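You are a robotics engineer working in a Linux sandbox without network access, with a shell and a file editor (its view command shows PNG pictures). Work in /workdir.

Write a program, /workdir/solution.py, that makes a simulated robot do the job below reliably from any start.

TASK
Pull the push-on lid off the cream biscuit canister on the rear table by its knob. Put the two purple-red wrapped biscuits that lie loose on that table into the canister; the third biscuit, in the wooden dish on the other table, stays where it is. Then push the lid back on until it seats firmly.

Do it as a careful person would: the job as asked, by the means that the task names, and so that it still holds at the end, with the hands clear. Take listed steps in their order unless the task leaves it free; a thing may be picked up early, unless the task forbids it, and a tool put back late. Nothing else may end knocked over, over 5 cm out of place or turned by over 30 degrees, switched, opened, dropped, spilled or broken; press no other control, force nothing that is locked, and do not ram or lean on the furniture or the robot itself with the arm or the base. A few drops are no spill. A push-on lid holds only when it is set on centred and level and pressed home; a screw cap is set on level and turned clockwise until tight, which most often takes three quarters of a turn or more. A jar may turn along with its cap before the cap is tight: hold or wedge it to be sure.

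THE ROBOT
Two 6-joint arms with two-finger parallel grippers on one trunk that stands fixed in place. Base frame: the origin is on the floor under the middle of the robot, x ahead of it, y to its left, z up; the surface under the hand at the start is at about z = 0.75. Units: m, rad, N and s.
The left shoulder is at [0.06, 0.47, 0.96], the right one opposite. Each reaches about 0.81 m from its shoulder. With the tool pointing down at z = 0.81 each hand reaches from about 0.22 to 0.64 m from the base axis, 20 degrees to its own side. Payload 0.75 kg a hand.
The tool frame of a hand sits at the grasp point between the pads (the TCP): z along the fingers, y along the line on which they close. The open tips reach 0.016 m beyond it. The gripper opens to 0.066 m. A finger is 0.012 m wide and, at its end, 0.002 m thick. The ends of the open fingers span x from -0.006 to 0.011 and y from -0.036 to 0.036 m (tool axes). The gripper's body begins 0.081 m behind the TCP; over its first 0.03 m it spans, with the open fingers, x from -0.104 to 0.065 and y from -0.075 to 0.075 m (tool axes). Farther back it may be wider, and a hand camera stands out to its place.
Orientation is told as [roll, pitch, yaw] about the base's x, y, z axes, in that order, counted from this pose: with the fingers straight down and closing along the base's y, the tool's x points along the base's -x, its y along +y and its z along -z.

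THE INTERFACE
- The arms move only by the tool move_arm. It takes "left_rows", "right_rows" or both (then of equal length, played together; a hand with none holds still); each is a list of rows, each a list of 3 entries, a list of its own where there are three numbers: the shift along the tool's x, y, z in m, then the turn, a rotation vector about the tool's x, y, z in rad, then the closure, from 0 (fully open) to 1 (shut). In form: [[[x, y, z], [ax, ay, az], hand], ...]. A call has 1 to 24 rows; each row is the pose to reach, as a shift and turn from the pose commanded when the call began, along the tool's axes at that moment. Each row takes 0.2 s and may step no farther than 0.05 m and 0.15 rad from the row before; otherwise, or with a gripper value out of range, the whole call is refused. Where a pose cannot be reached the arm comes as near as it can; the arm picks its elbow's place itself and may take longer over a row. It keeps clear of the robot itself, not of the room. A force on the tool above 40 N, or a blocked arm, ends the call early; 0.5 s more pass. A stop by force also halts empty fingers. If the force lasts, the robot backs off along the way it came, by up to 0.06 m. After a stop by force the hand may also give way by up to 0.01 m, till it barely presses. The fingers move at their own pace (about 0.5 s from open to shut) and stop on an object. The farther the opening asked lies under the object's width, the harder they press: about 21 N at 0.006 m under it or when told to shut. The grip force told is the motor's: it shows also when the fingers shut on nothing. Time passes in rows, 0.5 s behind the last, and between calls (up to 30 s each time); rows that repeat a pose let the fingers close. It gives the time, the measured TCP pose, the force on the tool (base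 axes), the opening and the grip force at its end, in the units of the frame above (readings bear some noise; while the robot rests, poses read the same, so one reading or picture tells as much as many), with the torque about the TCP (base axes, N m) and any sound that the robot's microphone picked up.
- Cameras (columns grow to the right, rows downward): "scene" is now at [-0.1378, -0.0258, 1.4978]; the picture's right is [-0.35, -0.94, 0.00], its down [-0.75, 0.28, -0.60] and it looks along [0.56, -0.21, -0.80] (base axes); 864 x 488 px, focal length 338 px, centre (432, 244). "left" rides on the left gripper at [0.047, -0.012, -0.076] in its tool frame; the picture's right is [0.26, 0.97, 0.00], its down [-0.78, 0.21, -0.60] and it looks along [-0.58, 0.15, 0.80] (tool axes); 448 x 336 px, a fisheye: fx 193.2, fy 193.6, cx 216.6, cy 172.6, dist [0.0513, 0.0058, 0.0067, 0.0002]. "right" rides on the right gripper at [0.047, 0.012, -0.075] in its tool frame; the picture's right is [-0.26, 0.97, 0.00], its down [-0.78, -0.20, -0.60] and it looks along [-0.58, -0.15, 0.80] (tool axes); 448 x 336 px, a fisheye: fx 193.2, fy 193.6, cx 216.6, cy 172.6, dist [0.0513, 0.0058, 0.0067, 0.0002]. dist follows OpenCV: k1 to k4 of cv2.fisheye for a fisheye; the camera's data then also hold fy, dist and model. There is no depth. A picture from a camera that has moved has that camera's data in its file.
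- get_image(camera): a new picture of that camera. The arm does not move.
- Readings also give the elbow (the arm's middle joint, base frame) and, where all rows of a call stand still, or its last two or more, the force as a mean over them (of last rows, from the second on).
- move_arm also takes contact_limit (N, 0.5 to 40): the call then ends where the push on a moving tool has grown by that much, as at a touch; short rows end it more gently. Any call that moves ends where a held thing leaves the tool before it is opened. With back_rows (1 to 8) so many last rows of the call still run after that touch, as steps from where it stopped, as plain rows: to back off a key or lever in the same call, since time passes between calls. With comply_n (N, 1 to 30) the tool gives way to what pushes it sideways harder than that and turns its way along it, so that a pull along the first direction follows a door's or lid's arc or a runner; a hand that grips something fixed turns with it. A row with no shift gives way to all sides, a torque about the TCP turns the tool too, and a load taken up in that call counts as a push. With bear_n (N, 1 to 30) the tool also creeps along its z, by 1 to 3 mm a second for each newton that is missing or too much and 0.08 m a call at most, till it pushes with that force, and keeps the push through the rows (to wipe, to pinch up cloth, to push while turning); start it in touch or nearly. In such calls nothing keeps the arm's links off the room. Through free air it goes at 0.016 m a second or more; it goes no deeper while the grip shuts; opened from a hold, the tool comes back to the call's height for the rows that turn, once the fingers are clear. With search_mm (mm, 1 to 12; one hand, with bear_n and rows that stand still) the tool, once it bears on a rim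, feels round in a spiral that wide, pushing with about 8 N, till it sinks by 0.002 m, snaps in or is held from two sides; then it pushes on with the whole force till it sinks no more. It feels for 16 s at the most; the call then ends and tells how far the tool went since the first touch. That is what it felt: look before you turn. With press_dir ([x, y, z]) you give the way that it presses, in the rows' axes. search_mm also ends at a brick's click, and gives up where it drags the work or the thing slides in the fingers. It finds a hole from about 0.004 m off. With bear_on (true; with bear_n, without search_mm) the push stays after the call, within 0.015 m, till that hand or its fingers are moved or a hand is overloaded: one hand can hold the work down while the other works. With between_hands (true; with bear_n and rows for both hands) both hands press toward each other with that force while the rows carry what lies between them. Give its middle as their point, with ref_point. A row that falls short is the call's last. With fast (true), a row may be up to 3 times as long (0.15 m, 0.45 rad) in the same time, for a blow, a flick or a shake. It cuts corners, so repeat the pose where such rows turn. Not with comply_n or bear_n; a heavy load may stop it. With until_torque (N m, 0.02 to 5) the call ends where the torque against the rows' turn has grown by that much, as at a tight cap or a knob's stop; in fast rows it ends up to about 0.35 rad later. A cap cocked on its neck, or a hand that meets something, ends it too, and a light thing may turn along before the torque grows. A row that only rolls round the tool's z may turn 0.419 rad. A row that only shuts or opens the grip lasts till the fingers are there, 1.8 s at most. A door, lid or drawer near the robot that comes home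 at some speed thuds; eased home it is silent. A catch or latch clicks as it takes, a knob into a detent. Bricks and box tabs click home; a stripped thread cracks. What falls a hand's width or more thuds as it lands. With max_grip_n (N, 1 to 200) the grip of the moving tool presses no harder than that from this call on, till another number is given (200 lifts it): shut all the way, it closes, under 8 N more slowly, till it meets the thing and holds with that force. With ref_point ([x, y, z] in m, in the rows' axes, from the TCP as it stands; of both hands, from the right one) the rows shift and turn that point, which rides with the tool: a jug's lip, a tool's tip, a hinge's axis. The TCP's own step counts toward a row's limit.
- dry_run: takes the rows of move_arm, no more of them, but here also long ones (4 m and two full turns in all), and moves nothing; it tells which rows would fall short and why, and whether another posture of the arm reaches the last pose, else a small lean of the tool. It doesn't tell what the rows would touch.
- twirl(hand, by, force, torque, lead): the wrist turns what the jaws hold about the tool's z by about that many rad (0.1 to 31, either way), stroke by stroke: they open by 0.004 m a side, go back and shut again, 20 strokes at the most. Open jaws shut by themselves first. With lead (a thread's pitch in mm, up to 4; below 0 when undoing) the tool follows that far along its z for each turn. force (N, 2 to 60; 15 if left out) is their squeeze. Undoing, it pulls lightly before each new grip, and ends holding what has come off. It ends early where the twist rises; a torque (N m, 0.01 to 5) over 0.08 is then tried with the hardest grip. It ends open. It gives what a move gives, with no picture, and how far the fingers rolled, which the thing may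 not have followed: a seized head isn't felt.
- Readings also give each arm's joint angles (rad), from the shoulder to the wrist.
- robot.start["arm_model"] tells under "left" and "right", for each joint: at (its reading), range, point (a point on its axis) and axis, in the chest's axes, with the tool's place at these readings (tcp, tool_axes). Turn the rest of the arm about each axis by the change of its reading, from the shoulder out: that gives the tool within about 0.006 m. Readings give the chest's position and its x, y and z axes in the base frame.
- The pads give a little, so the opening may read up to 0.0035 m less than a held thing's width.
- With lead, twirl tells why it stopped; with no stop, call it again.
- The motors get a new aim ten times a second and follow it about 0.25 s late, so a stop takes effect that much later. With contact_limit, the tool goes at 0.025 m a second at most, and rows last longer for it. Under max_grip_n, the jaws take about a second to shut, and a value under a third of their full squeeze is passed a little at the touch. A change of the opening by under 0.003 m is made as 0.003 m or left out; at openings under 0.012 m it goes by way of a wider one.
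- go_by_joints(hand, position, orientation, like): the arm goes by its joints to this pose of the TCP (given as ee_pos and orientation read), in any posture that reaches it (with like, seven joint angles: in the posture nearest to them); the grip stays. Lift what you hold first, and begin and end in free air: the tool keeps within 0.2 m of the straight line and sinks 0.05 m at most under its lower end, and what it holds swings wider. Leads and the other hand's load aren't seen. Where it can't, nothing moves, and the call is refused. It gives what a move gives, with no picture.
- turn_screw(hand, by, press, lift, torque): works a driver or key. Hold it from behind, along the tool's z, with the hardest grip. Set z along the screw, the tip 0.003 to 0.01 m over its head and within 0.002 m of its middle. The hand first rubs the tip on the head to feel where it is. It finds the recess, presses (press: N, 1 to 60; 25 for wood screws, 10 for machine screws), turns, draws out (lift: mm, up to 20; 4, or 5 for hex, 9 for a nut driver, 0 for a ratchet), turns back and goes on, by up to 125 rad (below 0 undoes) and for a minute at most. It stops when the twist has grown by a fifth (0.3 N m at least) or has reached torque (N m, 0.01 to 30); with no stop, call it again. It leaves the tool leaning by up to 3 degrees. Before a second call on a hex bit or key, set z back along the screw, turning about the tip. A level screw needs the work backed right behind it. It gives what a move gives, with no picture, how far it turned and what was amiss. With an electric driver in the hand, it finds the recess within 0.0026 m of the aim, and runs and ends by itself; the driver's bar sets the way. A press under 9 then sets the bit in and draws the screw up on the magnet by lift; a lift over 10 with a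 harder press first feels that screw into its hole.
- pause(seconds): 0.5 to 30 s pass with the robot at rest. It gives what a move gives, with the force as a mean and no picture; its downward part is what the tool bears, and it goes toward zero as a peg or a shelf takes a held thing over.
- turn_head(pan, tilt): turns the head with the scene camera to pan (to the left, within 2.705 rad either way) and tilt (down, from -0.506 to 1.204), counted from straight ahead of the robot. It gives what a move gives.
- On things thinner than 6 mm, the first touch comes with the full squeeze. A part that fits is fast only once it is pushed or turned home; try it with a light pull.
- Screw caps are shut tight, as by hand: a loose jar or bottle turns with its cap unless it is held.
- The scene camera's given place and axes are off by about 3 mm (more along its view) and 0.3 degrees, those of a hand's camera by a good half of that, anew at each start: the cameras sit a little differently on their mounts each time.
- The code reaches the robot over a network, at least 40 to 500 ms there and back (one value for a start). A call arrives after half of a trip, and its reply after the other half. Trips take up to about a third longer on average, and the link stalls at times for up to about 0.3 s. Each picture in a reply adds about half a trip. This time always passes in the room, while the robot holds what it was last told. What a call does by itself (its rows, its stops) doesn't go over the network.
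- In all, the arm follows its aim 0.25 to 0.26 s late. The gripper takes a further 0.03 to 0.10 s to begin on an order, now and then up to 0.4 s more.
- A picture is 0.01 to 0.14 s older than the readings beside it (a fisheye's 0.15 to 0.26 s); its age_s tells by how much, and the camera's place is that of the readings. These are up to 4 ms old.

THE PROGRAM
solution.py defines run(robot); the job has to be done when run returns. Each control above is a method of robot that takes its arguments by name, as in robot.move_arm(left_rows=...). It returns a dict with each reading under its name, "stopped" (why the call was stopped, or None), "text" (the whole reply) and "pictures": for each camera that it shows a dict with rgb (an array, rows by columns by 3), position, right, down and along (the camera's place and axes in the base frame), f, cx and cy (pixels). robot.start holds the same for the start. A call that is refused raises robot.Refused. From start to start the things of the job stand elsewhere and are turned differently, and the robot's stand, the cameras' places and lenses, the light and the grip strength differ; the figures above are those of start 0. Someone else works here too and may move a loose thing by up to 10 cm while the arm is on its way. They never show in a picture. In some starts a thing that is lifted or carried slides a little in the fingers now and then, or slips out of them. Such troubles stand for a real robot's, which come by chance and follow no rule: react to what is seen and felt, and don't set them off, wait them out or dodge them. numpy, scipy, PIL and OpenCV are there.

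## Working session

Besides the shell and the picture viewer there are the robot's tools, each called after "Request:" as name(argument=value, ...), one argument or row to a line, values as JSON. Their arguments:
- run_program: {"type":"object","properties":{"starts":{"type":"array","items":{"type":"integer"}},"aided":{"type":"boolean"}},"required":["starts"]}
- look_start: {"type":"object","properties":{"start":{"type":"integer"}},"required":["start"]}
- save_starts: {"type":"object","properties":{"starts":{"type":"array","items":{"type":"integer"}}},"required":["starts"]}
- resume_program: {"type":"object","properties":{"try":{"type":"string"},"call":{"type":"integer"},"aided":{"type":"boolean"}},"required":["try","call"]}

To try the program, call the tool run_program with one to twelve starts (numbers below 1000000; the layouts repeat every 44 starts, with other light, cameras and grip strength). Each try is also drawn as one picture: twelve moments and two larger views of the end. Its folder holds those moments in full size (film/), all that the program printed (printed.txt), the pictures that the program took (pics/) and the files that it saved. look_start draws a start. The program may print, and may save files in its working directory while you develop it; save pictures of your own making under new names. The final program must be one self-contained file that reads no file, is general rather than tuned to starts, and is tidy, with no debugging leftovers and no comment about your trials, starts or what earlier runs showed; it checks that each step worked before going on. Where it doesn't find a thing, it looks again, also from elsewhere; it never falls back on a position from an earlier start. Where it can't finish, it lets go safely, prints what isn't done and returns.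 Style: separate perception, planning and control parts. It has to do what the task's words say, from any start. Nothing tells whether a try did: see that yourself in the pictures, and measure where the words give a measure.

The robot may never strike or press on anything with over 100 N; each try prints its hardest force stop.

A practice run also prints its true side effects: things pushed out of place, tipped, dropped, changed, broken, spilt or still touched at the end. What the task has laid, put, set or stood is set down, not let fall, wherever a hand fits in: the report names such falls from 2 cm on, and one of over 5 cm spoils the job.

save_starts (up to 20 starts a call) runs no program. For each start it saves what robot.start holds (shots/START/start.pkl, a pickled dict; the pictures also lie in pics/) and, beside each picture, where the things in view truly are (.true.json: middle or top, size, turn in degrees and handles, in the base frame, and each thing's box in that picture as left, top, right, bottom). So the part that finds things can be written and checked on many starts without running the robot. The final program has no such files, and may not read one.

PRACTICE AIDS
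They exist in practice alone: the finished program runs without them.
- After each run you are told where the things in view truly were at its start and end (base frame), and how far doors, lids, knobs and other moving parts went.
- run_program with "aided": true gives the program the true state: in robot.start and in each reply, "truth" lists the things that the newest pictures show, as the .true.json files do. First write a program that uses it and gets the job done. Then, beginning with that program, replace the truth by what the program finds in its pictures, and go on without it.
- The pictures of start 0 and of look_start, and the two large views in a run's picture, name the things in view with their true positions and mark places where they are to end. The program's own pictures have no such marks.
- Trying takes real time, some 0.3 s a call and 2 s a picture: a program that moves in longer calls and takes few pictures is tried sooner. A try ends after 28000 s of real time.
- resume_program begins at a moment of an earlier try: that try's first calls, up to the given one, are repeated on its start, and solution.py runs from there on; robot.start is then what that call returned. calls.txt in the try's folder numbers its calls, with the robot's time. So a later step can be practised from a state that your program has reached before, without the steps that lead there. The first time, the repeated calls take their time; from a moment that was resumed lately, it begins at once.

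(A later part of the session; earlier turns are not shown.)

```bash
cd /workdir/dev && cat build.sh && wc -l p*.py && cat p0_head.py && cat p1_percept.py
```

```text
#!/bin/bash
# build.sh [dev file]
cd /workdir/dev
cat p0_head.py p1_percept.py $(ls p2_plan.py p3_ctrl.py p4_job.py 2>/dev/null) > core.py
if [ -n "$1" ]; then cat core.py "$@" > ../solution.py; else cp core.py ../solution.py; fi
  196 p0_head.py
  437 p1_percept.py
  411 p2_plan.py
  251 p3_ctrl.py
  361 p4_job.py
 1656 total
"""Open the biscuit canister, put the two loose biscuits in, and push the lid home.

The file has five parts: geometry, perception, planning, control, and the job that uses them.
Lengths are in m, angles in rad, forces in N; places are in the robot's base frame.
"""
import contextlib
import functools
import itertools
from dataclasses import dataclass, replace

import cv2
import numpy as np
from scipy import ndimage
from scipy.spatial.transform import Rotation

# ======================================================================================
# Geometry: poses and the shapes of the things and of the hand
# ======================================================================================

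UP = np.array([0.0, 0.0, 1.0])
TABLE_Z = 0.75
WORK_X = (0.20, 0.78)            # the part of the rear table that the hands can get at
WORK_Y = (-0.55, 0.55)

CAN_RADIUS = 0.053               # a canister's pose is at the middle of its mouth
MOUTH_RADIUS = 0.052
RIM_Z = TABLE_Z + 0.135
LID_RADIUS = 0.056               # a lid's pose is the canister's when it is seated
LID_SKIRT = 0.014
KNOB_Z = 0.025                   # the widest part of the knob, over the lid's origin
KNOB_TOP = 0.031
KNOB_RADIUS = 0.011
BISCUIT_SIZE = np.array([0.094, 0.034, 0.016])    # a biscuit's pose is at its middle, x along it
BISCUIT_HOLD = 0.027             # from its middle, where it is held to be hung into the canister
FULL_OPENING = 0.066
TIP_REACH = 0.016


def turn(vector):
    return Rotation.from_rotvec(vector).as_matrix()


def turn_vector(matrix):
    return Rotation.from_matrix(matrix).as_rotvec()


def rot_x(angle):
    c, s = np.cos(angle), np.sin(angle)
    return np.array([[1, 0, 0], [0, c, -s], [0, s, c]])


def rot_y(angle):
    c, s = np.cos(angle), np.sin(angle)
    return np.array([[c, 0, s], [0, 1, 0], [-s, 0, c]])


def rot_z(angle):
    c, s = np.cos(angle), np.sin(angle)
    return np.array([[c, -s, 0], [s, c, 0], [0, 0, 1]])


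def unit(vector):
    return vector / np.linalg.norm(vector, axis=-1, keepdims=True)


def heading(angle):
    return np.array([np.cos(angle), np.sin(angle), 0.0])


def bearing(vector):
    return np.arctan2(vector[1], vector[0])


def flat_distance(a, b):
    return float(np.hypot(a[0] - b[0], a[1] - b[1]))


def angle_between(a, b):
    return float(np.arccos(np.clip(a @ b, -1, 1)))


def swing(a, b):
    """The least rotation that takes the unit vector a to b."""
    axis = np.cross(a, b)
    return turn(axis * angle_between(a, b) / max(np.linalg.norm(axis), 1e-9))


class Pose:
    def __init__(self, p, R=None):
        self.p = np.array(p, float)
        self.R = np.eye(3) if R is None else R

    def __matmul__(self, other):
        return Pose(self.p + self.R @ other.p, self.R @ other.R)

    def inverse(self):
        return Pose(-self.R.T @ self.p, self.R.T)

    def apply(self, points):
        return np.asarray(points) @ self.R.T + self.p

    def shifted(self, offset):
        return Pose(self.p + offset, self.R)

    def raised(self, height):
        return self.shifted(height * UP)

    def towards(self, other, share):
        step = turn_vector(self.R.T @ other.R)
        return Pose(self.p + share * (other.p - self.p), self.R @ turn(share * step))

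    @property
    def axis(self):
        return self.R[:, 2]

    @property
    def yaw(self):
        return bearing(self.R[:, 0])


def revolve(profile, count=48):
    """Points on the solid of revolution with this (radius, height) profile."""
    angles = np.linspace(0, 2 * np.pi, count, endpoint=False)
    return np.array([[r * np.cos(a), r * np.sin(a), z] for r, z in profile for a in angles])


def box_points(low, high, step=1.0):
    """Points on the faces of a box, at most `step` apart."""
    sides = [np.linspace(a, b, int(np.ceil((b - a) / step)) + 1) for a, b in zip(low, high)]
    grid = np.array(list(itertools.product(*sides)))
    return grid[(np.isclose(grid, low) | np.isclose(grid, high)).any(axis=1)]


def band(profile):
    """Points on the label round a biscuit, which has this (half width, height) profile."""
    return np.array([[x, side * y, z] for x in (-0.0235, 0.0235) for side in (-1, 1) for y, z in profile])


LID_TOP = revolve([(0.054, 0.003), (0.010, 0.013)], 72)
LID_EDGE = revolve([(LID_RADIUS, -LID_SKIRT), (LID_RADIUS, 0.0006), (0.0549, 0.0031), (0.0523, 0.0043)], 72)
LID_SHAPE = np.vstack([LID_TOP, LID_EDGE])
KNOB_SHAPE = revolve([(r, KNOB_Z + side * z) for side in (-1, 1)
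                      for r, z in ((0.0108, 0.001), (0.0102, 0.0029), (0.0082, 0.0046), (0.005, 0.0056))], 32)
WHOLE_LID = np.vstack([LID_SHAPE, KNOB_SHAPE])
CAN_SHAPE = revolve([(CAN_RADIUS, 0.0), (CAN_RADIUS, TABLE_Z - RIM_Z)])
BISCUIT_SHAPE = box_points(-BISCUIT_SIZE / 2, BISCUIT_SIZE / 2, 0.017)
LABEL_SHAPE = band([(0.0165, 0.0014), (0.0147, 0.0073), (0.005, 0.008)])
# A biscuit that has fallen may stand on its long edge. Its pose is then as if it lay flat there.
EDGEWISE_SHAPE = Pose((BISCUIT_SIZE[1] - BISCUIT_SIZE[2]) / 2 * UP, rot_x(np.pi / 2)).apply(BISCUIT_SHAPE)
EDGEWISE_LABEL = band([(0.0068, 0.020), (0.006, 0.0237), (0.0014, 0.0255)])


@dataclass
class Kind:
    """What has to be known to handle a thing."""
    shape: np.ndarray
    radius: float                # of the table that it covers
    rest_z: float                # of its origin when it lies on the table
    width: float                 # where it is gripped
    opening: float               # of the fingers that go round it


LID = Kind(WHOLE_LID, LID_RADIUS, TABLE_Z + LID_SKIRT, 2 * KNOB_RADIUS, 0.050)
BISCUIT = Kind(BISCUIT_SHAPE, BISCUIT_SIZE[0] / 2, TABLE_Z + BISCUIT_SIZE[2] / 2, BISCUIT_SIZE[1], 0.064)
EDGEWISE_BISCUIT = replace(BISCUIT, shape=EDGEWISE_SHAPE, width=BISCUIT_SIZE[2])

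# Cross-sections of a finger in the tool frame: z, then the span in x, then in y from its pad.
FINGER_SECTIONS = [(TIP_REACH, -0.005, 0.010, 0.000, 0.003), (-0.037, -0.016, 0.021, 0.004, 0.022),
                   (-0.043, -0.017, 0.030, 0.005, 0.025), (-0.053, -0.019, 0.031, 0.007, 0.028),
                   (-0.058, -0.020, 0.021, 0.008, 0.030), (-0.081, -0.020, 0.021, 0.008, 0.036)]
# Boxes round the rail, the two camera housings, the bracket and the wrist.
HAND_BOXES = [((-0.030, -0.075, -0.120), (0.030, 0.075, -0.081)), ((0.038, -0.026, -0.100), (0.065, 0.026, -0.076)),
              ((-0.104, -0.023, -0.135), (-0.062, 0.023, -0.095)), ((-0.062, -0.020, -0.135), (-0.030, 0.020, -0.115)),
              ((-0.035, -0.035, -0.230), (0.035, 0.035, -0.120))]
HAND_BODY = np.vstack([box_points(low, high, 0.025) for low, high in HAND_BOXES])
HAND_CAMERA = np.array([0.047, 0.0, -0.076])


def finger_corners(opening, side):
    """The corners of one finger's cross-sections: an array of section by corner by xyz."""
    return np.array([[[x, side * (opening / 2 + y), z] for x in (x0, x1) for y in (y0, y1)]
                     for z, x0, x1, y0, y1 in FINGER_SECTIONS])


@functools.lru_cache(maxsize=None)
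def finger_points(opening):
    """Points along the edges of both fingers."""
    points = []
    for side in (-1, 1):
        corners = finger_corners(opening, side)
        for a, b in zip(corners, corners[1:]):
            count = int(np.ceil((a[0, 2] - b[0, 2]) / 0.007))
            points += [a + (b - a) * k / count for k in range(count)]
    return np.vstack(points)


# ======================================================================================
# Perception
# ======================================================================================

CLEAR, LIKELY, FAINT = 0.67, 0.55, 0.42      # shares of an outline that a picture has to bear out


class View:
    """One picture with its camera, the colour cues taken from it, and what is known to be hidden."""

    def __init__(self, picture):
        self.rgb = np.asarray(picture["rgb"], np.float32)
        left, _, right = np.linalg.svd(np.array([picture["right"], picture["down"], picture["along"]]).T)
        self.pose = Pose(picture["position"], left @ right)
        self.focal = np.array([picture["f"], picture.get("fy", picture["f"])])
        self.centre = np.array([picture["cx"], picture["cy"]]) - 0.5
        self.fisheye = picture.get("dist")
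        self.hidden = np.zeros(self.rgb.shape[:2], np.uint8)
        if self.fisheye is not None:
            rows, columns = np.indices(self.hidden.shape)
            self.hidden[np.hypot(columns - self.centre[0], rows - self.centre[1]) > 1.12 * self.focal[0]] = 1
        self.cues = self._colour_cues()

    def _colour_cues(self):
        """Maps that are high on cream ("pale"), on the label ("red") and on dark things.

        The first two are measured against the wood's own tint, so that shadows, glare and
        the camera's colour cast hardly show in them.
        """
        r, g, b = cv2.split(cv2.GaussianBlur(self.rgb, (0, 0), 0.6))
        warm = (r > 0.6 * np.percentile(r, 90)) & (r > g) & (g > b) & (r < 250)
        if warm.sum() < 200:
            warm = r >= np.median(r)
        blue, green = b[warm] / (r[warm] + 1), g[warm] / (r[warm] + 1)
        wood = blue <= np.median(blue)
        blue, green = np.clip(np.median(blue[wood]), 0.2, 0.65), np.clip(np.median(green[wood]), 0.66, 0.9)
        share = (green - blue) / (1 - blue)
        light = np.maximum(cv2.GaussianBlur(r, (0, 0), 8), 0.7 * np.median(r[warm])) + 25
        pale, red = (b - blue * r) / light, (share * r + (1 - share) * b - g) / light
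        return {"pale": pale, "red": red, "glossy red": red + 0.4 * np.clip(pale - 0.12, 0, 0.35),
                "dark": -(r + g + b) / 3 / light, "brown": -b / light,
                "tint": (b + 8) / (r + 8) - blue, "gloom": -np.log(r + g + b + 30)}

    def _distortion(self, theta):
        return 1 + sum(k * theta ** (2 * i + 2) for i, k in enumerate(self.fisheye))

    def project(self, points):
        local = (np.asarray(points) - self.pose.p) @ self.pose.R
        if self.fisheye is None:
            return self.centre + self.focal * local[..., :2] / np.maximum(local[..., 2:], 1e-3)
        radius = np.maximum(np.hypot(local[..., 0], local[..., 1]), 1e-9)
        theta = np.minimum(np.arctan2(radius, local[..., 2]), 1.9)
        return self.centre + self.focal * local[..., :2] * (theta * self._distortion(theta) / radius)[..., None]

    def on_plane(self, pixels, z):
        """Where the rays of these pixels meet the level z; NaN where they do not."""
        flat = (np.asarray(pixels, float) - self.centre) / self.focal
        radius = np.maximum(np.linalg.norm(flat, axis=-1, keepdims=True), 1e-9)
        theta = np.arctan(radius)
        if self.fisheye is not None:
            for _ in range(8):
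                theta = radius / self._distortion(theta)
        rays = np.concatenate([flat * np.sin(theta) / radius, np.cos(theta)], -1) @ self.pose.R.T
        return self.pose.p + rays * (z - self.pose.p[2]) / np.where(rays[..., 2:] < -0.03, rays[..., 2:], np.nan)

    def sample(self, cue, pixels):
        """The cue at these pixels (an n by m by 2 array); NaN where they are hidden or outside."""
        image = np.where(self.hidden > 0, np.nan, self.cues[cue]).astype(np.float32)
        chunks = np.array_split(pixels.astype(np.float32), len(pixels) // 30000 + 1)
        return np.vstack([cv2.remap(image, chunk, None, cv2.INTER_LINEAR, borderValue=np.nan) for chunk in chunks])

    def outline(self, points, count):
        """Evenly spread points, in order, on the outline of the convex body round these points."""
        along = unit(points.mean(0) - self.pose.p)
        local = (points - self.pose.p) @ swing(UP, along)
        flat = local[:, :2] / np.maximum(local[:, 2:], 1e-3)
        hull = cv2.convexHull((1000 * flat).astype(np.float32), returnPoints=False).ravel()
        hull = np.append(hull, hull[0])
        run = np.append(0, np.cumsum(np.linalg.norm(np.diff(flat[hull], axis=0), axis=1)))
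        marks = (np.arange(count) + 0.5) * run[-1] / count
        return np.stack([np.interp(marks, run, points[hull, k]) for k in range(3)], 1)

    def silhouette(self, points, margin=0):
        mask = np.zeros_like(self.hidden)
        polygon = np.clip(self.project(self.outline(points, 80)), -3000, 3000).round().astype(np.int32)
        cv2.fillPoly(mask, [polygon], 1)
        if margin:
            cv2.polylines(mask, [polygon], True, 1, 2 * margin)
        return mask

    def hide(self, points, margin=2):
        self.hidden |= self.silhouette(points, margin)

    def hide_fingers(self, tool, opening):
        for side in (-1, 1):
            corners = tool.apply(finger_corners(opening, side))
            for pair in zip(corners, corners[1:]):
                self.hide(np.vstack(pair), 5)


@dataclass
class Sighting:
    pose: Pose
    support: float               # the share of the visible outline that is borne out, with its worst part in mind
    seen: float                  # the share of the outline that is not hidden


def find_edges(view, cue, pixels, reach):
    """For a closed outline: its normals, and the distance to and strength of the cue's best fall."""
    tangents = np.roll(pixels, -1, 0) - np.roll(pixels, 1, 0)
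    normals = unit(np.stack([tangents[:, 1], -tangents[:, 0]], 1) + 1e-12)
    normals *= np.sign(np.sum(normals * (pixels - pixels.mean(0))))
    steps = np.arange(-reach - 2, reach + 2.1, 0.5)
    values = view.sample(cue, pixels[:, None] + steps[:, None] * normals[:, None])
    falls = (values[:, :-6] + values[:, 1:-5] - values[:, 5:-1] - values[:, 6:]) / 2
    steps = steps[3:-3]
    visible = np.isfinite(falls[:, np.abs(steps) <= 1.5]).all(1)
    falls = np.nan_to_num(falls)
    best = np.argmax((falls * np.exp(-0.5 * (steps / (1.5 * reach)) ** 2))[:, 1:-1], 1) + 1
    before, peak, after = (falls[np.arange(len(best)), best + k] for k in (-1, 0, 1))
    finer = np.clip(0.25 * (before - after) / np.minimum(before - 2 * peak + after, -1e-6), -0.5, 0.5)
    return normals, steps[best] + finer, np.where(visible, peak, 0), visible


def fit_outline(view, parts, guess, doubt):
    """Move a pose until the outlines of its parts lie on the picture's edges.

    parts: (shape, cue, least edge strength, number of outline points) each.
    doubt: how far off the guess may be in x, y, z and in turns about them; 0 holds that fixed.
    """
    doubt = np.asarray(doubt, float)
    state = np.zeros(6)          # in units of the doubt
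    for reach in (3, 2, 2) if view.fisheye is None else (10, 8, 6, 4, 3, 2, 2):      # pixels
        pose = Pose(guess.p + state[:3] * doubt[:3], turn(state[3:] * doubt[3:]) @ guess.R)
        slopes, gaps, trust, visible = [], [], [], []
        for shape, cue, least, count in parts:
< truncated lines 345-346 >
...iew.project(points)
            normals, gap, strength, clear = find_edges(view, cue, pixels, reach)
            motions = list(np.eye(3)) + [np.cross(axis, points - pose.p) for axis in np.eye(3)]
            slopes.append(np.stack([np.sum((view.project(points + 1e-4 * m) - pixels) * normals, 1) / 1e-4
                                    for m in motions], 1) * doubt)
            gaps.append(gap)
            trust.append(np.clip(strength / least - 0.5, 0, 1))
            visible.append(clear)
        slopes, gaps, trust, visible = (np.concatenate(a) for a in (slopes, gaps, trust, visible))
        step = np.zeros(6)
        for _ in range(6):
            weights = trust / (1 + ((gaps - slopes @ step) / (0.3 * reach)) ** 2) ** 2
            step = np.linalg.solve(slopes.T @ (weights[:, None] * slopes) + np.eye(6),
                                   slopes.T @ (weights * gaps) - state)
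        state += step
    borne = (trust > 0.3) & (np.abs(gaps - slopes @ step) < 1.2)
    pose = Pose(guess.p + state[:3] * doubt[:3], turn(state[3:] * doubt[3:]) @ guess.R)
    cuts = np.cumsum([part[3] for part in parts])[:-1]
    supports = [b.sum() / max(v.sum(), 0.3 * len(v)) for b, v in zip(np.split(borne, cuts), np.split(visible, cuts))]
    return Sighting(pose, min(np.mean(supports), min(supports) + 0.1), visible.mean())


def search_places(z, around=None, span=0.04, step=0.003):
    """A level grid of places: round a given one, or over the whole work area."""
    spans = (WORK_X, WORK_Y) if around is None else [(c - span, c + span) for c in around[:2]]
    x, y = np.meshgrid(*(np.arange(low, high, step) for low, high in spans))
    return np.stack([x.ravel(), y.ravel(), np.full(x.size, z)], 1)


def probe(view, cue, places, offsets):
    """The cue at these offsets from each place."""
    return view.sample(cue, view.project(places[:, None] + offsets))


def best_places(places, scores, least, count=4):
    """The places that score highest, well apart from each other."""
    scores, best = np.nan_to_num(scores, nan=-1.0), []
    while len(best) < count and scores.max() > least:
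        best.append(places[np.argmax(scores)])
        scores[np.linalg.norm(places - best[-1], axis=1) < 0.02] = -1
    return best


def ring_contrast(view, cue, places, inner, outer, cap):
    """By how much the cue is higher on the inner ring round each place than on the outer one."""
    contrast = probe(view, cue, places, revolve([inner], 24)) - probe(view, cue, places, revolve([outer], 24))
    return np.nansum(np.clip(contrast / cap, -0.5, 1), 1) / (np.isfinite(contrast).sum(1) + 3)


def pose_doubt(view, height=0.008, tilt=0.07, yaw=0.0):
    """How far a thing may seem to be from upright and from its level. A hand camera's pose is loose."""
    if view.fisheye is None:
        return [0.02, 0.02, 0, 0, 0, yaw]
    return [0.02, 0.02, height, tilt, tilt, yaw]


def in_work_area(place, margin=0.04):
    return all(low - margin < value < high + margin for value, (low, high) in zip(place, (WORK_X, WORK_Y)))


def best_sighting(sightings, least):
    good = [s for s in sightings if s.support > least and s.seen > 0.25 and in_work_area(s.pose.p)]
    return max(good, key=lambda s: s.support, default=None)


def fit_lid(view, guess):
    """Fit the cream top and the brown knob. From the side, the skirt does not show against the wall."""
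    top = LID_TOP if view.fisheye is None else LID_SHAPE
    return fit_outline(view, [(top, "pale", 0.04, 90), (KNOB_SHAPE, "brown", 0.06, 40)], guess, pose_doubt(view))


def fit_held_lid(view, guess):
    """The fingers hide the knob, but they also keep it in place: the lid mostly turns about it."""
    knob = Pose(KNOB_Z * UP)
    sighting = fit_outline(view, [(LID_SHAPE - knob.p, "pale", 0.04, 120)], guess @ knob,
                           [0.003, 0.003, 0.003, 0.08, 0.08, 0])
    return replace(sighting, pose=sighting.pose @ knob.inverse())


def find_lid(view, z, around=None, span=0.04, least=CLEAR):
    """The lid, upright with its origin at height z."""
    places = search_places(z, around, span)
    disc = ring_contrast(view, "pale", places, (0.046, 0.006), (0.066, 0.0), 0.12)
    knob = ring_contrast(view, "brown", places, (0.004, KNOB_TOP), (0.018, KNOB_Z), 0.15)
    scores = np.clip(disc, 0, None) * np.clip(knob + 0.1, 0, None)
    guesses = best_places(places, scores, 0.15) + ([] if around is None else [np.append(around[:2], z)])
    return best_sighting([fit_lid(view, Pose(guess)) for guess in guesses], least)


def fit_mouth(view, guess, doubt):
    """Fit the dark inside of the canister, into which the bright rim bleeds by part of a pixel."""
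    bleed = 0.6 * np.linalg.norm(guess.p - view.pose.p) / view.focal[0]
    disc = revolve([(MOUTH_RADIUS - bleed, 0.0)], 72)
    return fit_outline(view, [(disc, "dark", 0.10, 120)], guess, doubt)


def fit_mouth_arc(view, guess):
    """Fit the mouth from close over it, where only an arc of it shows between the fingers."""
    nudges = itertools.product((0.0, -0.008, 0.008), repeat=2)
    return max((fit_mouth(view, guess.shifted([x, y, 0]), [0.01, 0.01, 0.003, 0.02, 0.02, 0]) for x, y in nudges),
               key=lambda sighting: sighting.support - 5 * flat_distance(sighting.pose.p, guess.p))


def find_mouth(view, z, around=None, span=0.05, least=CLEAR):
    """The open canister: a dark disc at height z."""
    places = search_places(z, around, span)
    scores = sum(ring_contrast(view, "gloom", places, (MOUTH_RADIUS - gap, 0.0), (MOUTH_RADIUS + gap, 0.0), 0.7)
                 for gap in (0.004, 0.009)) / 2
    return best_sighting([fit_mouth(view, Pose(place), pose_doubt(view, tilt=0.05))
                          for place in best_places(places, scores, 0.2)], least)


def find_canister(view, around=None, least=CLEAR):
    """The canister's open mouth and its seated lid: one of them at most is there, the other is None."""
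    handicap = 0.18              # a mouth's outline is the easier one to match
    mouth, lid = find_mouth(view, RIM_Z, around, 0.08, least + handicap), find_lid(view, RIM_Z, around, 0.08, least)
    if mouth and (lid is None or mouth.support - handicap > lid.support):
        return mouth, None
    return None, lid


def red_patches(view, z=BISCUIT.rest_z):
    """The middles of the label-coloured patches in the work area, strongest first, for biscuits at height z."""
    red = np.where(view.hidden > 0, 0, view.cues["red"])
    count, labels, _, middles = cv2.connectedComponentsWithStats((red > 0.06).astype(np.uint8))
    patches = []
    for k in range(1, count):
        place = view.on_plane(middles[k], z + 0.004) - 0.004 * UP
        if not in_work_area(place):
            continue
        values = red[labels == k]
        strength = values.sum() * (np.linalg.norm(place - view.pose.p) / view.focal[0]) ** 2
        if values.max() > 0.10 and strength > 1.0e-5:
            patches.append((strength, place))
    return [place for _, place in sorted(patches, key=lambda patch: -patch[0])]


def fit_label(view, patch, label, cue):
    """Two fits of the biscuit whose label shows at this place: the likeliest one, and one across it."""
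    places = search_places(patch[2], patch, 0.026, 0.002)
    top = label.max(0) * [[x, y, 0.9] for x in np.linspace(-0.8, 0.8, 5) for y in (-0.67, 0, 0.67)]
    guesses = []
    for yaw in np.arange(0, np.pi, np.pi / 18):
        R = rot_z(yaw)
        border = view.outline(patch + (label + [0.0035, 0.004, 0] * np.sign(label)) @ R.T, 24) - patch
        inside = np.nan_to_num(np.clip(probe(view, cue, places, top @ R.T), 0, 0.2), nan=0.06)
        outside = np.nan_to_num(np.clip(probe(view, cue, places, border), 0, 0.2))
        scores = inside.mean(1) - 1.2 * outside.mean(1)
        guesses.append((scores.max(), Pose(places[np.argmax(scores)], R)))
    guesses = [pose for _, pose in sorted(guesses, key=lambda guess: -guess[0])]
    across = next(pose for pose in guesses if abs(np.cos(pose.yaw - guesses[0].yaw)) < 0.6)
    doubt = pose_doubt(view, tilt=0.05, yaw=0.3)
    return [fit_outline(view, [(label, cue, 0.04, 80)], guess, doubt) for guess in (guesses[0], across)]


def find_biscuits(view, z=BISCUIT.rest_z, around=None, span=0.06):
    """The biscuits that lie in the work area, or near a place. Glare can turn a label white."""
    found = []
    for patch in red_patches(view, z):
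        if around is not None and flat_distance(patch, around) > span:
            continue
        if all(flat_distance(patch, other.pose.p) > 0.04 for other in found):
            tries = []
            for label, cue in itertools.product((LABEL_SHAPE, EDGEWISE_LABEL), ("red", "glossy red")):
                if not best_sighting(tries, 0.8):
                    tries += fit_label(view, patch, label, cue)
            found += filter(None, [best_sighting(tries, LIKELY)])
    return found


def find_biscuit(view, z, around, yaw):
    """The biscuit that lies near this place at about this turn; either end may be its front."""
    for sighting in find_biscuits(view, z, around):
        along = sighting.pose.R[:, 0] @ heading(yaw)
        if abs(along) > 0.95:
            return replace(sighting, pose=sighting.pose @ Pose([0, 0, 0], rot_z(np.pi * (along < 0))))
    return None


def measure_droop(view, kind, biscuit):
    """How far a held biscuit has turned from this pose about its held end, away from the camera.

    Its far shoulder makes an edge that runs across between the fingers. A biscuit that shows
    no such edge is seen end-on, and has turned by at least the last of the angles tried.
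    """
    pivot = Pose([-BISCUIT_HOLD, 0, 0])
    shoulder = np.array([[0.028, y * kind.width, kind.shape[:, 2].max() - 0.001]
                         for y in np.linspace(-0.32, 0.32, 9)]) - pivot.p
    droops = np.arange(-0.3, 0.4, 0.015)
    pixels = view.project([(biscuit @ pivot).apply(shoulder @ rot_y(droop).T) for droop in droops])
    colours = np.stack([view.sample(cue, pixels) for cue in ("gloom", "tint", "red")], -1) * [1, 2, 3]
    contrast = np.median(np.nan_to_num(np.linalg.norm(colours[6:] - colours[:-6], axis=-1)), 1)
    return droops[3 + np.argmax(np.append(contrast > max(0.15, 0.6 * contrast.max()), True))]


def as_met(seen, tool, grip):
    """Where a thing, seen from this tool pose, will seem to be once the hand has come to its grip.

    The hand's readings are off by a turn, which shows as a tilt of the thing. The way
    that is left to go is off by the same turn.
    """
    target = seen @ grip
    way = swing(seen.axis, UP) @ (target.p - tool.p)
    return seen.shifted(tool.p + way - target.p)


class TableMap:
    """Where the table is bare, and how high whatever else stands on it may be.

    One picture does not tell heights: a thing is taken to be as high as the upright line
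    that its outline covers, up to the height of a cup.
    """

    CELL = 0.005
    CORNER = np.array([0.0, -0.8])
    HEIGHTS = np.linspace(0.01, 0.07, 7)

    def __init__(self, view, behind_canister):
        """The view is the head camera's, with the things of the job hidden."""
        cells = self.CORNER + self.CELL * np.stack(np.indices((200, 320)), -1)
        other = self._not_wood(view) & (1 - view.hidden)
        nearest = ndimage.distance_transform_edt(behind_canister, return_distances=False, return_indices=True)
        other = other[tuple(nearest)]

        def under(mask, height):
            pixels = view.project(np.dstack([cells, np.full(cells.shape[:2], TABLE_Z + height)]))
            return cv2.remap(mask, pixels.astype(np.float32), None, cv2.INTER_NEAREST) > 0

        x, y = cells[:, 0, 0], cells[0, :, 1]
        off_table = (under(other, 0.0)[:, np.abs(y) < 0.3].mean(1) > 0.6) & (x < 0.4)
        on_table = (x > x[off_table].max(initial=WORK_X[0]) + 0.005)[:, None]
        covered = np.logical_and.accumulate([under(other, h - 0.006) for h in self.HEIGHTS]) & on_table
        self.distances = np.array([self._distance_to(layer) for layer in covered])
        usable = on_table & (x < WORK_X[1])[:, None] & (y > WORK_Y[0]) & (y < WORK_Y[1])
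        self.bareness = self._distance_to(under(other | view.hidden, 0.0) | ~usable)

    @staticmethod
    def _not_wood(view):
        tint = np.clip(view.cues["tint"] * 300 + 80, 0, 255).astype(np.uint8)
        odd = np.abs(tint.astype(float) - cv2.medianBlur(tint, 91)) / 300
        other = (odd > 0.09) | (view.cues["tint"] > 0.22) | (view.cues["dark"] > -0.25)
        return cv2.morphologyEx(other.astype(np.uint8), cv2.MORPH_CLOSE, np.ones((5, 5), np.uint8))

    def _distance_to(self, mask):
        return ndimage.distance_transform_edt(~mask) * self.CELL if mask.any() else np.ones(mask.shape)

    def _index(self, points):
        index = np.round((points[..., :2] - self.CORNER) / self.CELL).astype(int)
        return tuple(np.moveaxis(np.clip(index, 0, np.array(self.bareness.shape) - 1), -1, 0))

    def bare_radius(self, points):
        """How far round each of these points the table is seen to be bare."""
        return self.bareness[self._index(points)]

    def gap(self, points):
        """The distance from each of these points to the nearest clutter."""
        over = np.maximum(points[:, 2] - TABLE_Z - self.HEIGHTS[:, None], 0)
        return np.hypot(self.distances[(slice(None), *self._index(points))], over).min(0)


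@dataclass
class World:
    canister: Pose
    is_open: bool
    lid: Pose                    # None if the lid is off and not in sight
    biscuits: list
    hints: list                  # places with the label's colour that did not fit a biscuit
    table: TableMap
    mishaps: tuple = ()          # the side and the tool's pose of each try that went wrong


def read_scene(view, around=None, least=CLEAR, known_lid=None, known_biscuits=()):
    """What the head camera shows while the arms are parked; None if it does not show the canister.

    `around` and `least` guide the search for the canister. The known things are those
    that only a hand camera has shown.
    """
    mouth, lid = find_canister(view, around, least)
    if not (mouth or lid):
        return None
    canister = (mouth or lid).pose
    body = CAN_SHAPE if mouth else np.vstack([CAN_SHAPE, WHOLE_LID])
    view.hide(canister.apply(body), 2)
    behind_canister = view.hidden.copy()
    if mouth:
        lid = find_lid(view, LID.rest_z) or known_lid
        if lid:
            view.hide(lid.pose.apply(WHOLE_LID), 2)
    biscuits = [sighting.pose for sighting in find_biscuits(view)]
    either_way = np.vstack([BISCUIT_SHAPE, EDGEWISE_SHAPE])
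    for biscuit in biscuits:
        view.hide(biscuit.apply(either_way), 4)
    hints = red_patches(view)
    for biscuit in known_biscuits:
        if all(flat_distance(biscuit.p, other.p) > 0.05 for other in biscuits):
            biscuits.append(biscuit)
            view.hide(biscuit.apply(either_way), 10)
    return World(canister, bool(mouth), lid and lid.pose, biscuits, hints, TableMap(view, behind_canister))
```

```bash
cd /workdir/dev && cat p2_plan.py
```

```text
# ======================================================================================
# Planning
# ======================================================================================

SIDES = ("left", "right")
SHOULDERS = {"left": np.array([0.06, 0.47, 0.96]), "right": np.array([0.06, -0.47, 0.96])}
UPPER_ARM = np.array([0.0595, 0.0, 0.3])
FOREARM = 0.3
HAND_LENGTH = 0.2
# Waist, shoulder, elbow, forearm roll, wrist pitch, hand roll: within the joints' stops,
# and short of the stretched elbow and the straight wrist.
JOINT_RANGE = np.array([[-2.0, -1.3, 0.48, -2.6, 0.1, -2.9], [2.0, 1.2, 2.9, 2.6, 2.1, 2.9]])
STRAIGHT_DOWN = np.diag([-1.0, 1.0, -1.0])
PARKED = np.array([0.0, -0.25, 1.55, 0.0, 1.6, 0.0])
EASY_REACH = 0.575               # from the shoulder to the wrist
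TRAVEL_Z = RIM_Z + KNOB_TOP + 0.03
BASE_PLATE = (Pose([0.0, 0.0, 0.733]), np.array([0.36, 1.22, 0.2]))
NO_LOAD = np.zeros((0, 3))

SWERVES = (0.0, -0.4, 0.4, -0.8, 0.8)
KNOB_IN_HAND = np.array([0.0025, 0.0, 0.008])
KNOB_TILTS = (0.4, 0.6, 0.8, 1.0)
# Dip, distance outside the wall and depth under the rim of the lid's near edge, as it is put on.
OVER_THE_RIM = (0.17, 0.007, -0.008)
HOOKING = ((0.17, 0.007, 0.008), (0.17, -0.004, 0.009), (0.0, -0.004, 0.009), (0.0, 0.0, 0.010))
RELEASE_OPENING = 0.042
HANGING_HEIGHT = 0.125           # over the place of release: there a biscuit clears the rim
PAD_END = np.array([0.003, 0.0, 0.011])
PICK_TILTS = (0.65, 0.5, 0.8)
INSERTION_TILTS = (0.45, 0.6, 0.75, 0.9, 1.05)
RELAY_COST = 5.0
RELAY_TILTS = (0.0, 0.3, 0.55, 0.8)
RELAY_TWISTS = list(itertools.product((0.0, -0.3, 0.3, -0.55, 0.55, -0.7, 0.7), (0.0, -0.15, 0.15, -0.24, 0.24)))


def hand_attitude(azimuth, tilt, camera_low=True):
    """Fingers tilted from the vertical towards an azimuth, closing along a level line."""
    return rot_z(azimuth) @ rot_y(-tilt) @ STRAIGHT_DOWN @ rot_z(0.0 if camera_low else np.pi)


def azimuth_of(tool):
    """The way that a hand with its camera low is tilted."""
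    return bearing(tool.R[:, 1]) - np.pi / 2


def facing(grip, azimuth):
    """The same grip, turned about the vertical through the thing."""
    return Pose([0, 0, 0], rot_z(azimuth - azimuth_of(grip))) @ grip


def arm_chain(side, joints):
    """The elbow, the wrist and the tool's pose at these joint angles."""
    R = rot_z(joints[0]) @ rot_y(joints[1])
    elbow = SHOULDERS[side] + R @ UPPER_ARM
    R = R @ rot_y(joints[2])
    wrist = elbow + FOREARM * R[:, 2]
    R = R @ rot_z(joints[3]) @ rot_y(joints[4]) @ rot_z(joints[5])
    return elbow, wrist, Pose(wrist + HAND_LENGTH * R[:, 2], R)


def tool_pose(side, joints):
    return arm_chain(side, joints)[2]


def joint_torques(side, joints, force):
    """What the joints have to give for the tool to push with this force."""
    here = tool_pose(side, joints).p
    return np.array([(tool_pose(side, joints + step).p - here) @ force / 1e-5 for step in 1e-5 * np.eye(6)])


def solve_joints(side, tool):
    """The elbow-up joint angles for a tool pose, or for the nearest one if it is too far."""
    reach = tool.p - HAND_LENGTH * tool.axis - SHOULDERS[side]
    upper, crank = np.linalg.norm(UPPER_ARM), np.arctan2(UPPER_ARM[0], UPPER_ARM[2])
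    bend = np.arccos(np.clip((reach @ reach - upper ** 2 - FOREARM ** 2) / (2 * upper * FOREARM), -1, 1))
    lean = (np.arctan2(np.hypot(reach[0], reach[1]), reach[2])
            - np.arctan2(FOREARM * np.sin(bend), upper + FOREARM * np.cos(bend)))
    waist = bearing(reach)
    M = (rot_z(waist) @ rot_y(lean + bend)).T @ tool.R
    return np.array([waist, lean - crank, bend + crank, np.arctan2(M[1, 2], M[0, 2]),
                     np.arccos(np.clip(M[2, 2], -1, 1)), np.arctan2(M[2, 1], -M[2, 0])])


def joint_room(side, tool):
    """The least angle between a joint and the end of its range; below 0 the pose is out of reach."""
    joints = solve_joints(side, tool)
    return float(min((joints - JOINT_RANGE[0]).min(), (JOINT_RANGE[1] - joints).min()))


def can_be_steered(joints):
    """Whether the elbow is still bent, and the rolling joints are short of their stops."""
    return joints[2] > 0.3 and max(abs(joints[3]), abs(joints[5])) < 3.0


def lifted(side, tool, height):
    """The pose that much higher, drawn in towards the shoulder if it would stretch the arm."""
    tool = tool.raised(height)
    reach = tool.p - HAND_LENGTH * tool.axis - SHOULDERS[side]
    excess = np.hypot(reach[0], reach[1]) - np.sqrt(EASY_REACH ** 2 - reach[2] ** 2)
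    return tool.shifted(-np.clip(excess, 0, 0.3 * height) * heading(bearing(reach)))


def lowest(tool, load):
    """The height of the lowest point of the hand and its load (points in the tool frame)."""
    return tool.apply(np.vstack([HAND_BODY, finger_points(FULL_OPENING)[::4], load]))[:, 2].min()


def aloft(side, tool, load=NO_LOAD):
    """The pose over this one at which the hand and its load clear everything on the table."""
    return lifted(side, tool, max(TRAVEL_Z - lowest(tool, load), 0))


def travel_path(side, start, end, load=NO_LOAD):
    """Joint angles from one pose aloft to another, arched so that nothing dips on the way."""
    count = int(np.abs(end - start).max() / 0.12) + 2
    shares = np.arange(1, count + 1) / count
    floor = min(TRAVEL_Z, *(lowest(tool_pose(side, joints), load) for joints in (start, end))) - 0.01
    for arch in np.arange(0, 0.6, 0.04):
        path = start + np.outer(shares, end - start) - np.outer(np.sin(np.pi * shares), [0, arch, 0, 0, 0, 0])
        if all(lowest(tool_pose(side, joints), load) > floor for joints in path):
            break
    return list(path)


def cylinder_gap(points, centre, radius, top):
    aside = np.hypot(points[:, 0] - centre[0], points[:, 1] - centre[1]) - radius
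    return np.hypot(np.maximum(aside, 0), np.maximum(points[:, 2] - top, 0))


def box_gap(points, pose, size):
    return np.linalg.norm(np.maximum(np.abs(pose.inverse().apply(points)) - size / 2, 0), axis=1)


def room_gap(world, points, but=None):
    """The distance from each point to the nearest thing on the table, leaving one out."""
    gaps = [world.table.gap(points), box_gap(points, *BASE_PLATE)]
    if world.canister is not but:
        gaps.append(cylinder_gap(points, world.canister.p, CAN_RADIUS, RIM_Z))
    if world.lid is not None and world.lid is not but:
        gaps.append(cylinder_gap(points, world.lid.p, LID_RADIUS, world.lid.p[2] + 0.010))
        gaps.append(cylinder_gap(points, world.lid.p, KNOB_RADIUS, world.lid.p[2] + KNOB_TOP))
    gaps += [box_gap(points, biscuit, BISCUIT_SIZE) for biscuit in world.biscuits if biscuit is not but]
    return np.min(gaps, 0)


def mishap_cost(world, side, tool):
    """What has gone wrong once is tried another way the next time, if there is one."""
    return sum(2 * np.exp((np.trace(tool.R.T @ tried.R) - 3) / 0.06) for hand, tried in world.mishaps
               if hand == side and flat_distance(tool.p, tried.p) < 0.12)


def stance_cost(world, side, tool, opening, at=None):
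    """How awkward it is to come down to this pose at a thing; infinite if it cannot be done."""
    column = [tool, lifted(side, tool, 0.09), aloft(side, tool)]
    room = min(joint_room(side, pose) for pose in column)
    if room < 0.05 or np.ptp([solve_joints(side, pose) for pose in column], axis=0).max() > 1.2:
        return np.inf
    gap = np.inf
    for pose in column[:2]:
        elbow, wrist, _ = arm_chain(side, solve_joints(side, pose))
        body = pose.apply(HAND_BODY)
        gap = min(gap, room_gap(world, body).min() - 0.008, body[:, 2].min() - TABLE_Z - 0.005,
                  room_gap(world, pose.apply(finger_points(opening)), at).min(),
                  room_gap(world, np.linspace(elbow, wrist, 12)).min() - 0.055)
    if gap < 0.004:
        return np.inf
    cramped = 4 * max(0.35 - room, 0) + 60 * max(0.14 - room, 0)
    stretched = 4 * max(1.0 - solve_joints(side, tool)[2], 0)
    return cramped + stretched + 100 * max(0.018 - gap, 0) + mishap_cost(world, side, tool)


@dataclass
class Stance:
    side: str
    tool: Pose                   # in the frame of the thing that the hand is at, if there is one
    cost: float


def cheapest(options):
    feasible = [option for option in options if option and option.cost < np.inf]
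    return min(feasible, key=lambda option: option.cost, default=None)


def knob_grip(side, place, tilt, swerve=0.0):
    """The tool in the frame of a lid that lies here, with the knob between the ends of the pads."""
    R = hand_attitude(bearing(place - SHOULDERS[side]) + swerve, tilt)
    return Pose(KNOB_Z * UP - R @ KNOB_IN_HAND, R)


def dipped_lid(azimuth, dip, outside, depth):
    """The lid in the frame of the mouth, dipping its near edge this far outside the wall and under the rim."""
    edge = Pose([-CAN_RADIUS - outside, 0, -depth], rot_y(-dip))
    return Pose([0, 0, 0], rot_z(azimuth)) @ edge @ Pose([CAN_RADIUS, 0, LID_SKIRT], rot_z(-azimuth))


def lid_approach(mouth, grip):
    """The tool with the dipped lid: short of the canister, and over its rim."""
    azimuth = azimuth_of(grip)
    over = mouth @ dipped_lid(azimuth, *OVER_THE_RIM) @ grip
    return over.shifted(-0.12 * heading(azimuth)), over


def approach_cost(side, mouth, grip):
    """Dipping the lid straightens the wrist, which has to keep some room for a lid that sits askew."""
    short, over = lid_approach(mouth, grip)
    room = min(joint_room(side, pose) for pose in (aloft(side, short, grip.inverse().apply(WHOLE_LID)), over))
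    return np.inf if room < 0.05 else 15 * max(0.25 - room, 0)


def knob_grasp(world, side, lid, tilt):
    """The best grip on a lid in this pose. On the canister, it must also serve to put the lid on."""
    grasps = []
    for swerve in SWERVES:
        grip = knob_grip(side, lid.p, tilt, swerve)
        cost = stance_cost(world, side, lid @ grip, LID.opening, world.lid)
        if lid.p[2] > RIM_Z - LID_SKIRT:
            cost += approach_cost(side, lid, grip)
        grasps.append(Stance(side, grip, cost + abs(swerve)))
    return cheapest(grasps)


def bare_spots(world, kind):
    spots = search_places(kind.rest_z, step=0.03)
    return spots[world.table.bare_radius(spots) >= kind.radius + 0.012]


def plan_rest(world, side, kind, grip):
    """The tool's pose for setting a held thing down on a bare spot, out of the way of the hands."""
    spots = bare_spots(world, kind)
    costs = 30 * np.maximum(kind.radius + 0.035 - world.table.bare_radius(spots), 0)
    costs += 10 * np.maximum(np.linalg.norm((spots - SHOULDERS[side])[:, :2], axis=1) - 0.55, 0)
    for thing in [world.canister] + world.biscuits:
        costs += 8 * np.maximum(0.24 - np.linalg.norm((spots - thing.p)[:, :2], axis=1), 0)
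    options = []
    for k in np.argsort(costs)[:40]:
        if len(options) >= 8 * len(SWERVES) and cheapest(options):
            break
        for swerve in SWERVES:
            tool = Pose(spots[k]) @ facing(grip, bearing(spots[k] - SHOULDERS[side]) + swerve)
            options.append(Stance(side, tool, costs[k] + abs(swerve) + stance_cost(world, side, tool, kind.opening)))
    return cheapest(options)


@dataclass
class LidMove:
    fetch: Stance                # in the frame of the lid
    leave: Stance
    cost: float


def plan_lid_move(world, plan_leaving):
    """Which hand takes the lid, and how, so that it can also leave it well."""
    moves = []
    for side, tilt in itertools.product(SIDES, KNOB_TILTS):
        fetch = knob_grasp(world, side, world.lid, tilt)
        leave = fetch and plan_leaving(fetch, tilt)
        if leave:
            moves.append(LidMove(fetch, leave, fetch.cost + leave.cost + 0.5 * (tilt - KNOB_TILTS[0])))
    return cheapest(moves)


def plan_opening(world):
    return plan_lid_move(world, lambda fetch, tilt: plan_rest(world, fetch.side, LID, fetch.tool))


def plan_closing(world):
    return plan_lid_move(world, lambda fetch, tilt: knob_grasp(world, fetch.side, world.canister, tilt))


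def biscuit_grip(end, tilt, along=BISCUIT_HOLD, skew=0.0, lean=0.0):
    """The tool in a biscuit's frame: across it, `along` from its middle, with the tips just over the table."""
    R = rot_z(end + skew) @ rot_x(lean) @ hand_attitude(0.0, tilt)
    tool = Pose(-along * heading(end) - R @ PAD_END, R)
    tips = tool.apply(finger_points(BISCUIT.opening))
    return tool.raised(0.0015 - BISCUIT_SIZE[2] / 2 - tips[:, 2].min())


@functools.lru_cache(maxsize=None)
def deepest_insertion(pick_tilt, tilt):
    """The tool, in the frame of the mouth, that hangs a biscuit as deep as the fingers fit in.

    The hand is rolled over from the pick, so both tilts add up to stand the biscuit on end.
    """
    load = biscuit_grip(0.0, pick_tilt).inverse().apply(BISCUIT_SHAPE)
    points = np.vstack([load, finger_points(RELEASE_OPENING), HAND_BODY])
    R = hand_attitude(0.0, tilt, camera_low=False)
    for depth in np.arange(0.04, -0.02, -0.002):
        tools = [Pose([ahead, 0, -depth], R) for ahead in np.arange(0, 0.036, 0.002)]
        gaps = []
        for tool in tools:
            placed = tool.apply(points)
            off_wall = np.hypot(placed[:, 0], placed[:, 1]) - MOUTH_RADIUS
            gaps.append(np.hypot(off_wall, np.maximum(placed[:, 2], 0)).min())
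        if max(gaps) > 0.009:
            return tools[int(np.argmax(gaps))]
    return None


def mouth_entry(insertion, load):
    """The tool, in the frame of the mouth, with the biscuit's lower end a little short of being over the middle.

    That leaves room for a biscuit that has drooped in the fingers.
    """
    points, ahead = insertion.apply(load), unit(insertion.axis * [1, 1, 0])
    end = points[points[:, 2] < points[:, 2].min() + 0.012].mean(0)
    return insertion.shifted(HANGING_HEIGHT * UP - max(end @ ahead + 0.008, 0) * ahead)


def mouth_lookout(insertion):
    """The tool, in the frame of the mouth, drawn back so far that the camera sees it past the load."""
    tool = insertion.raised(HANGING_HEIGHT)
    eye, ray = tool.apply(HAND_CAMERA), tool.R @ [-0.15, 0, 1]
    return tool.shifted(ray * eye[2] / ray[2] - eye)


def plan_insertion(world, side, pick_tilt):
    """The tool's pose, in the canister's frame, at which a biscuit picked with this tilt is let go."""
    options = []
    radial = bearing(world.canister.p - SHOULDERS[side])
    for tilt, swerve in itertools.product(INSERTION_TILTS, np.arange(-3.0, 3.1, 0.3)):
        deepest = deepest_insertion(pick_tilt, tilt)
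        if deepest is not None:
            tool = Pose([0, 0, 0], rot_z(radial + swerve)) @ deepest
            above = (tool.raised(HANGING_HEIGHT + 0.015), mouth_lookout(tool))
            room = min(joint_room(side, world.canister @ pose) for pose in above)
            if room > 0.12:
                cost = stance_cost(world, side, world.canister @ tool, RELEASE_OPENING, world.canister)
                cost += 40 * (0.03 + deepest.p[2]) + 0.1 * abs(swerve) + max(0.35 - room, 0)
                options.append(Stance(side, tool, cost))
    return cheapest(options)


@dataclass
class BiscuitMove:
    biscuit: Pose
    fetch: Stance
    insertion: Stance            # None if the biscuit is only moved to a better place
    place: Pose
    cost: float


class BiscuitPlanner:
    """Brings a biscuit to the canister: at once, or by way of a place where it is better taken."""

    def __init__(self, world):
        self.world = world
        self.insertions = {(side, tilt): plan_insertion(world, side, tilt) for side in SIDES for tilt in PICK_TILTS}

    def direct(self, biscuit, ends=(0.0, np.pi)):
        moves = []
        for ((side, tilt), insertion), end in itertools.product(self.insertions.items(), ends):
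            if insertion:
                grip = biscuit_grip(end, tilt)
                cost = stance_cost(self.world, side, biscuit @ grip, BISCUIT.opening, biscuit)
                cost += abs(tilt - PICK_TILTS[0])
                moves.append(BiscuitMove(biscuit, Stance(side, grip, cost), insertion, None, cost + insertion.cost))
        return cheapest(moves)

    def _relay_grasps(self, biscuit):
        grasps = []
        for side, end, tilt, (skew, lean) in itertools.product(SIDES, (0.0, np.pi), RELAY_TILTS, RELAY_TWISTS):
            for along in (0.0, 0.022, -0.022):
                grip = biscuit_grip(end, tilt, along, skew, lean)
                cost = stance_cost(self.world, side, biscuit @ grip, BISCUIT.opening, biscuit)
                cost += 3 * abs(skew) + 5 * abs(lean) + 10 * abs(along) + 3 * (abs(skew) > 0.6) + 3 * (abs(lean) > 0.2)
                grasps.append(Stance(side, grip, cost))
        return sorted((grasp for grasp in grasps if grasp.cost < np.inf), key=lambda grasp: grasp.cost)

    def _relay_places(self):
        places = []
        spots = bare_spots(self.world, BISCUIT)
        for spot, yaw in itertools.product(spots, np.arange(-1.6, 1.7, 0.8)):
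            onward = self.direct(Pose(spot, rot_z(yaw)), ends=(0.0,))
            if onward:
                crowded = 30 * max(0.09 - self.world.table.bare_radius(spot), 0)
                places.append((onward.cost + crowded, Pose(spot, rot_z(yaw))))
        return sorted(places, key=lambda place: place[0])

    def relay(self, biscuit):
        best = None
        for fetch, (onward, place), end in itertools.product(
                self._relay_grasps(biscuit)[:12], self._relay_places(), (0.0, np.pi)):
            least = RELAY_COST + fetch.cost + onward + flat_distance(place.p, biscuit.p)
            if best is None or least < best.cost:
                place = place @ Pose([0, 0, 0], rot_z(end))
                cost = least + stance_cost(self.world, fetch.side, place @ fetch.tool, BISCUIT.opening, biscuit)
                best = cheapest([best, BiscuitMove(biscuit, fetch, None, place, cost)])
        return best

    def best_move(self):
        move = cheapest(map(self.direct, self.world.biscuits))
        if move and move.cost < RELAY_COST:
            return move
        return cheapest([move, *map(self.relay, self.world.biscuits)])


def overlook(side):
    """A pose from which a hand's camera has the middle of the table in view, clear of the fingers."""
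    azimuth = bearing(np.array([np.mean(WORK_X), np.mean(WORK_Y), 0]) - SHOULDERS[side])
    return Pose(SHOULDERS[side] + 0.38 * heading(azimuth) + 0.16 * UP, hand_attitude(azimuth, 0.6))


def lookout(place):
    """A hand and a pose, high over the table, from which its camera looks at this place."""
    side = min(SIDES, key=lambda side: flat_distance(place, SHOULDERS[side]))
    azimuth = bearing(place - SHOULDERS[side])
    distance = np.clip(flat_distance(place, SHOULDERS[side]) - 0.02, 0.3, 0.55)
    spot = SHOULDERS[side] + distance * heading(azimuth)
    return side, Pose([spot[0], spot[1], TRAVEL_Z + 0.03], hand_attitude(azimuth, 0.1))
```

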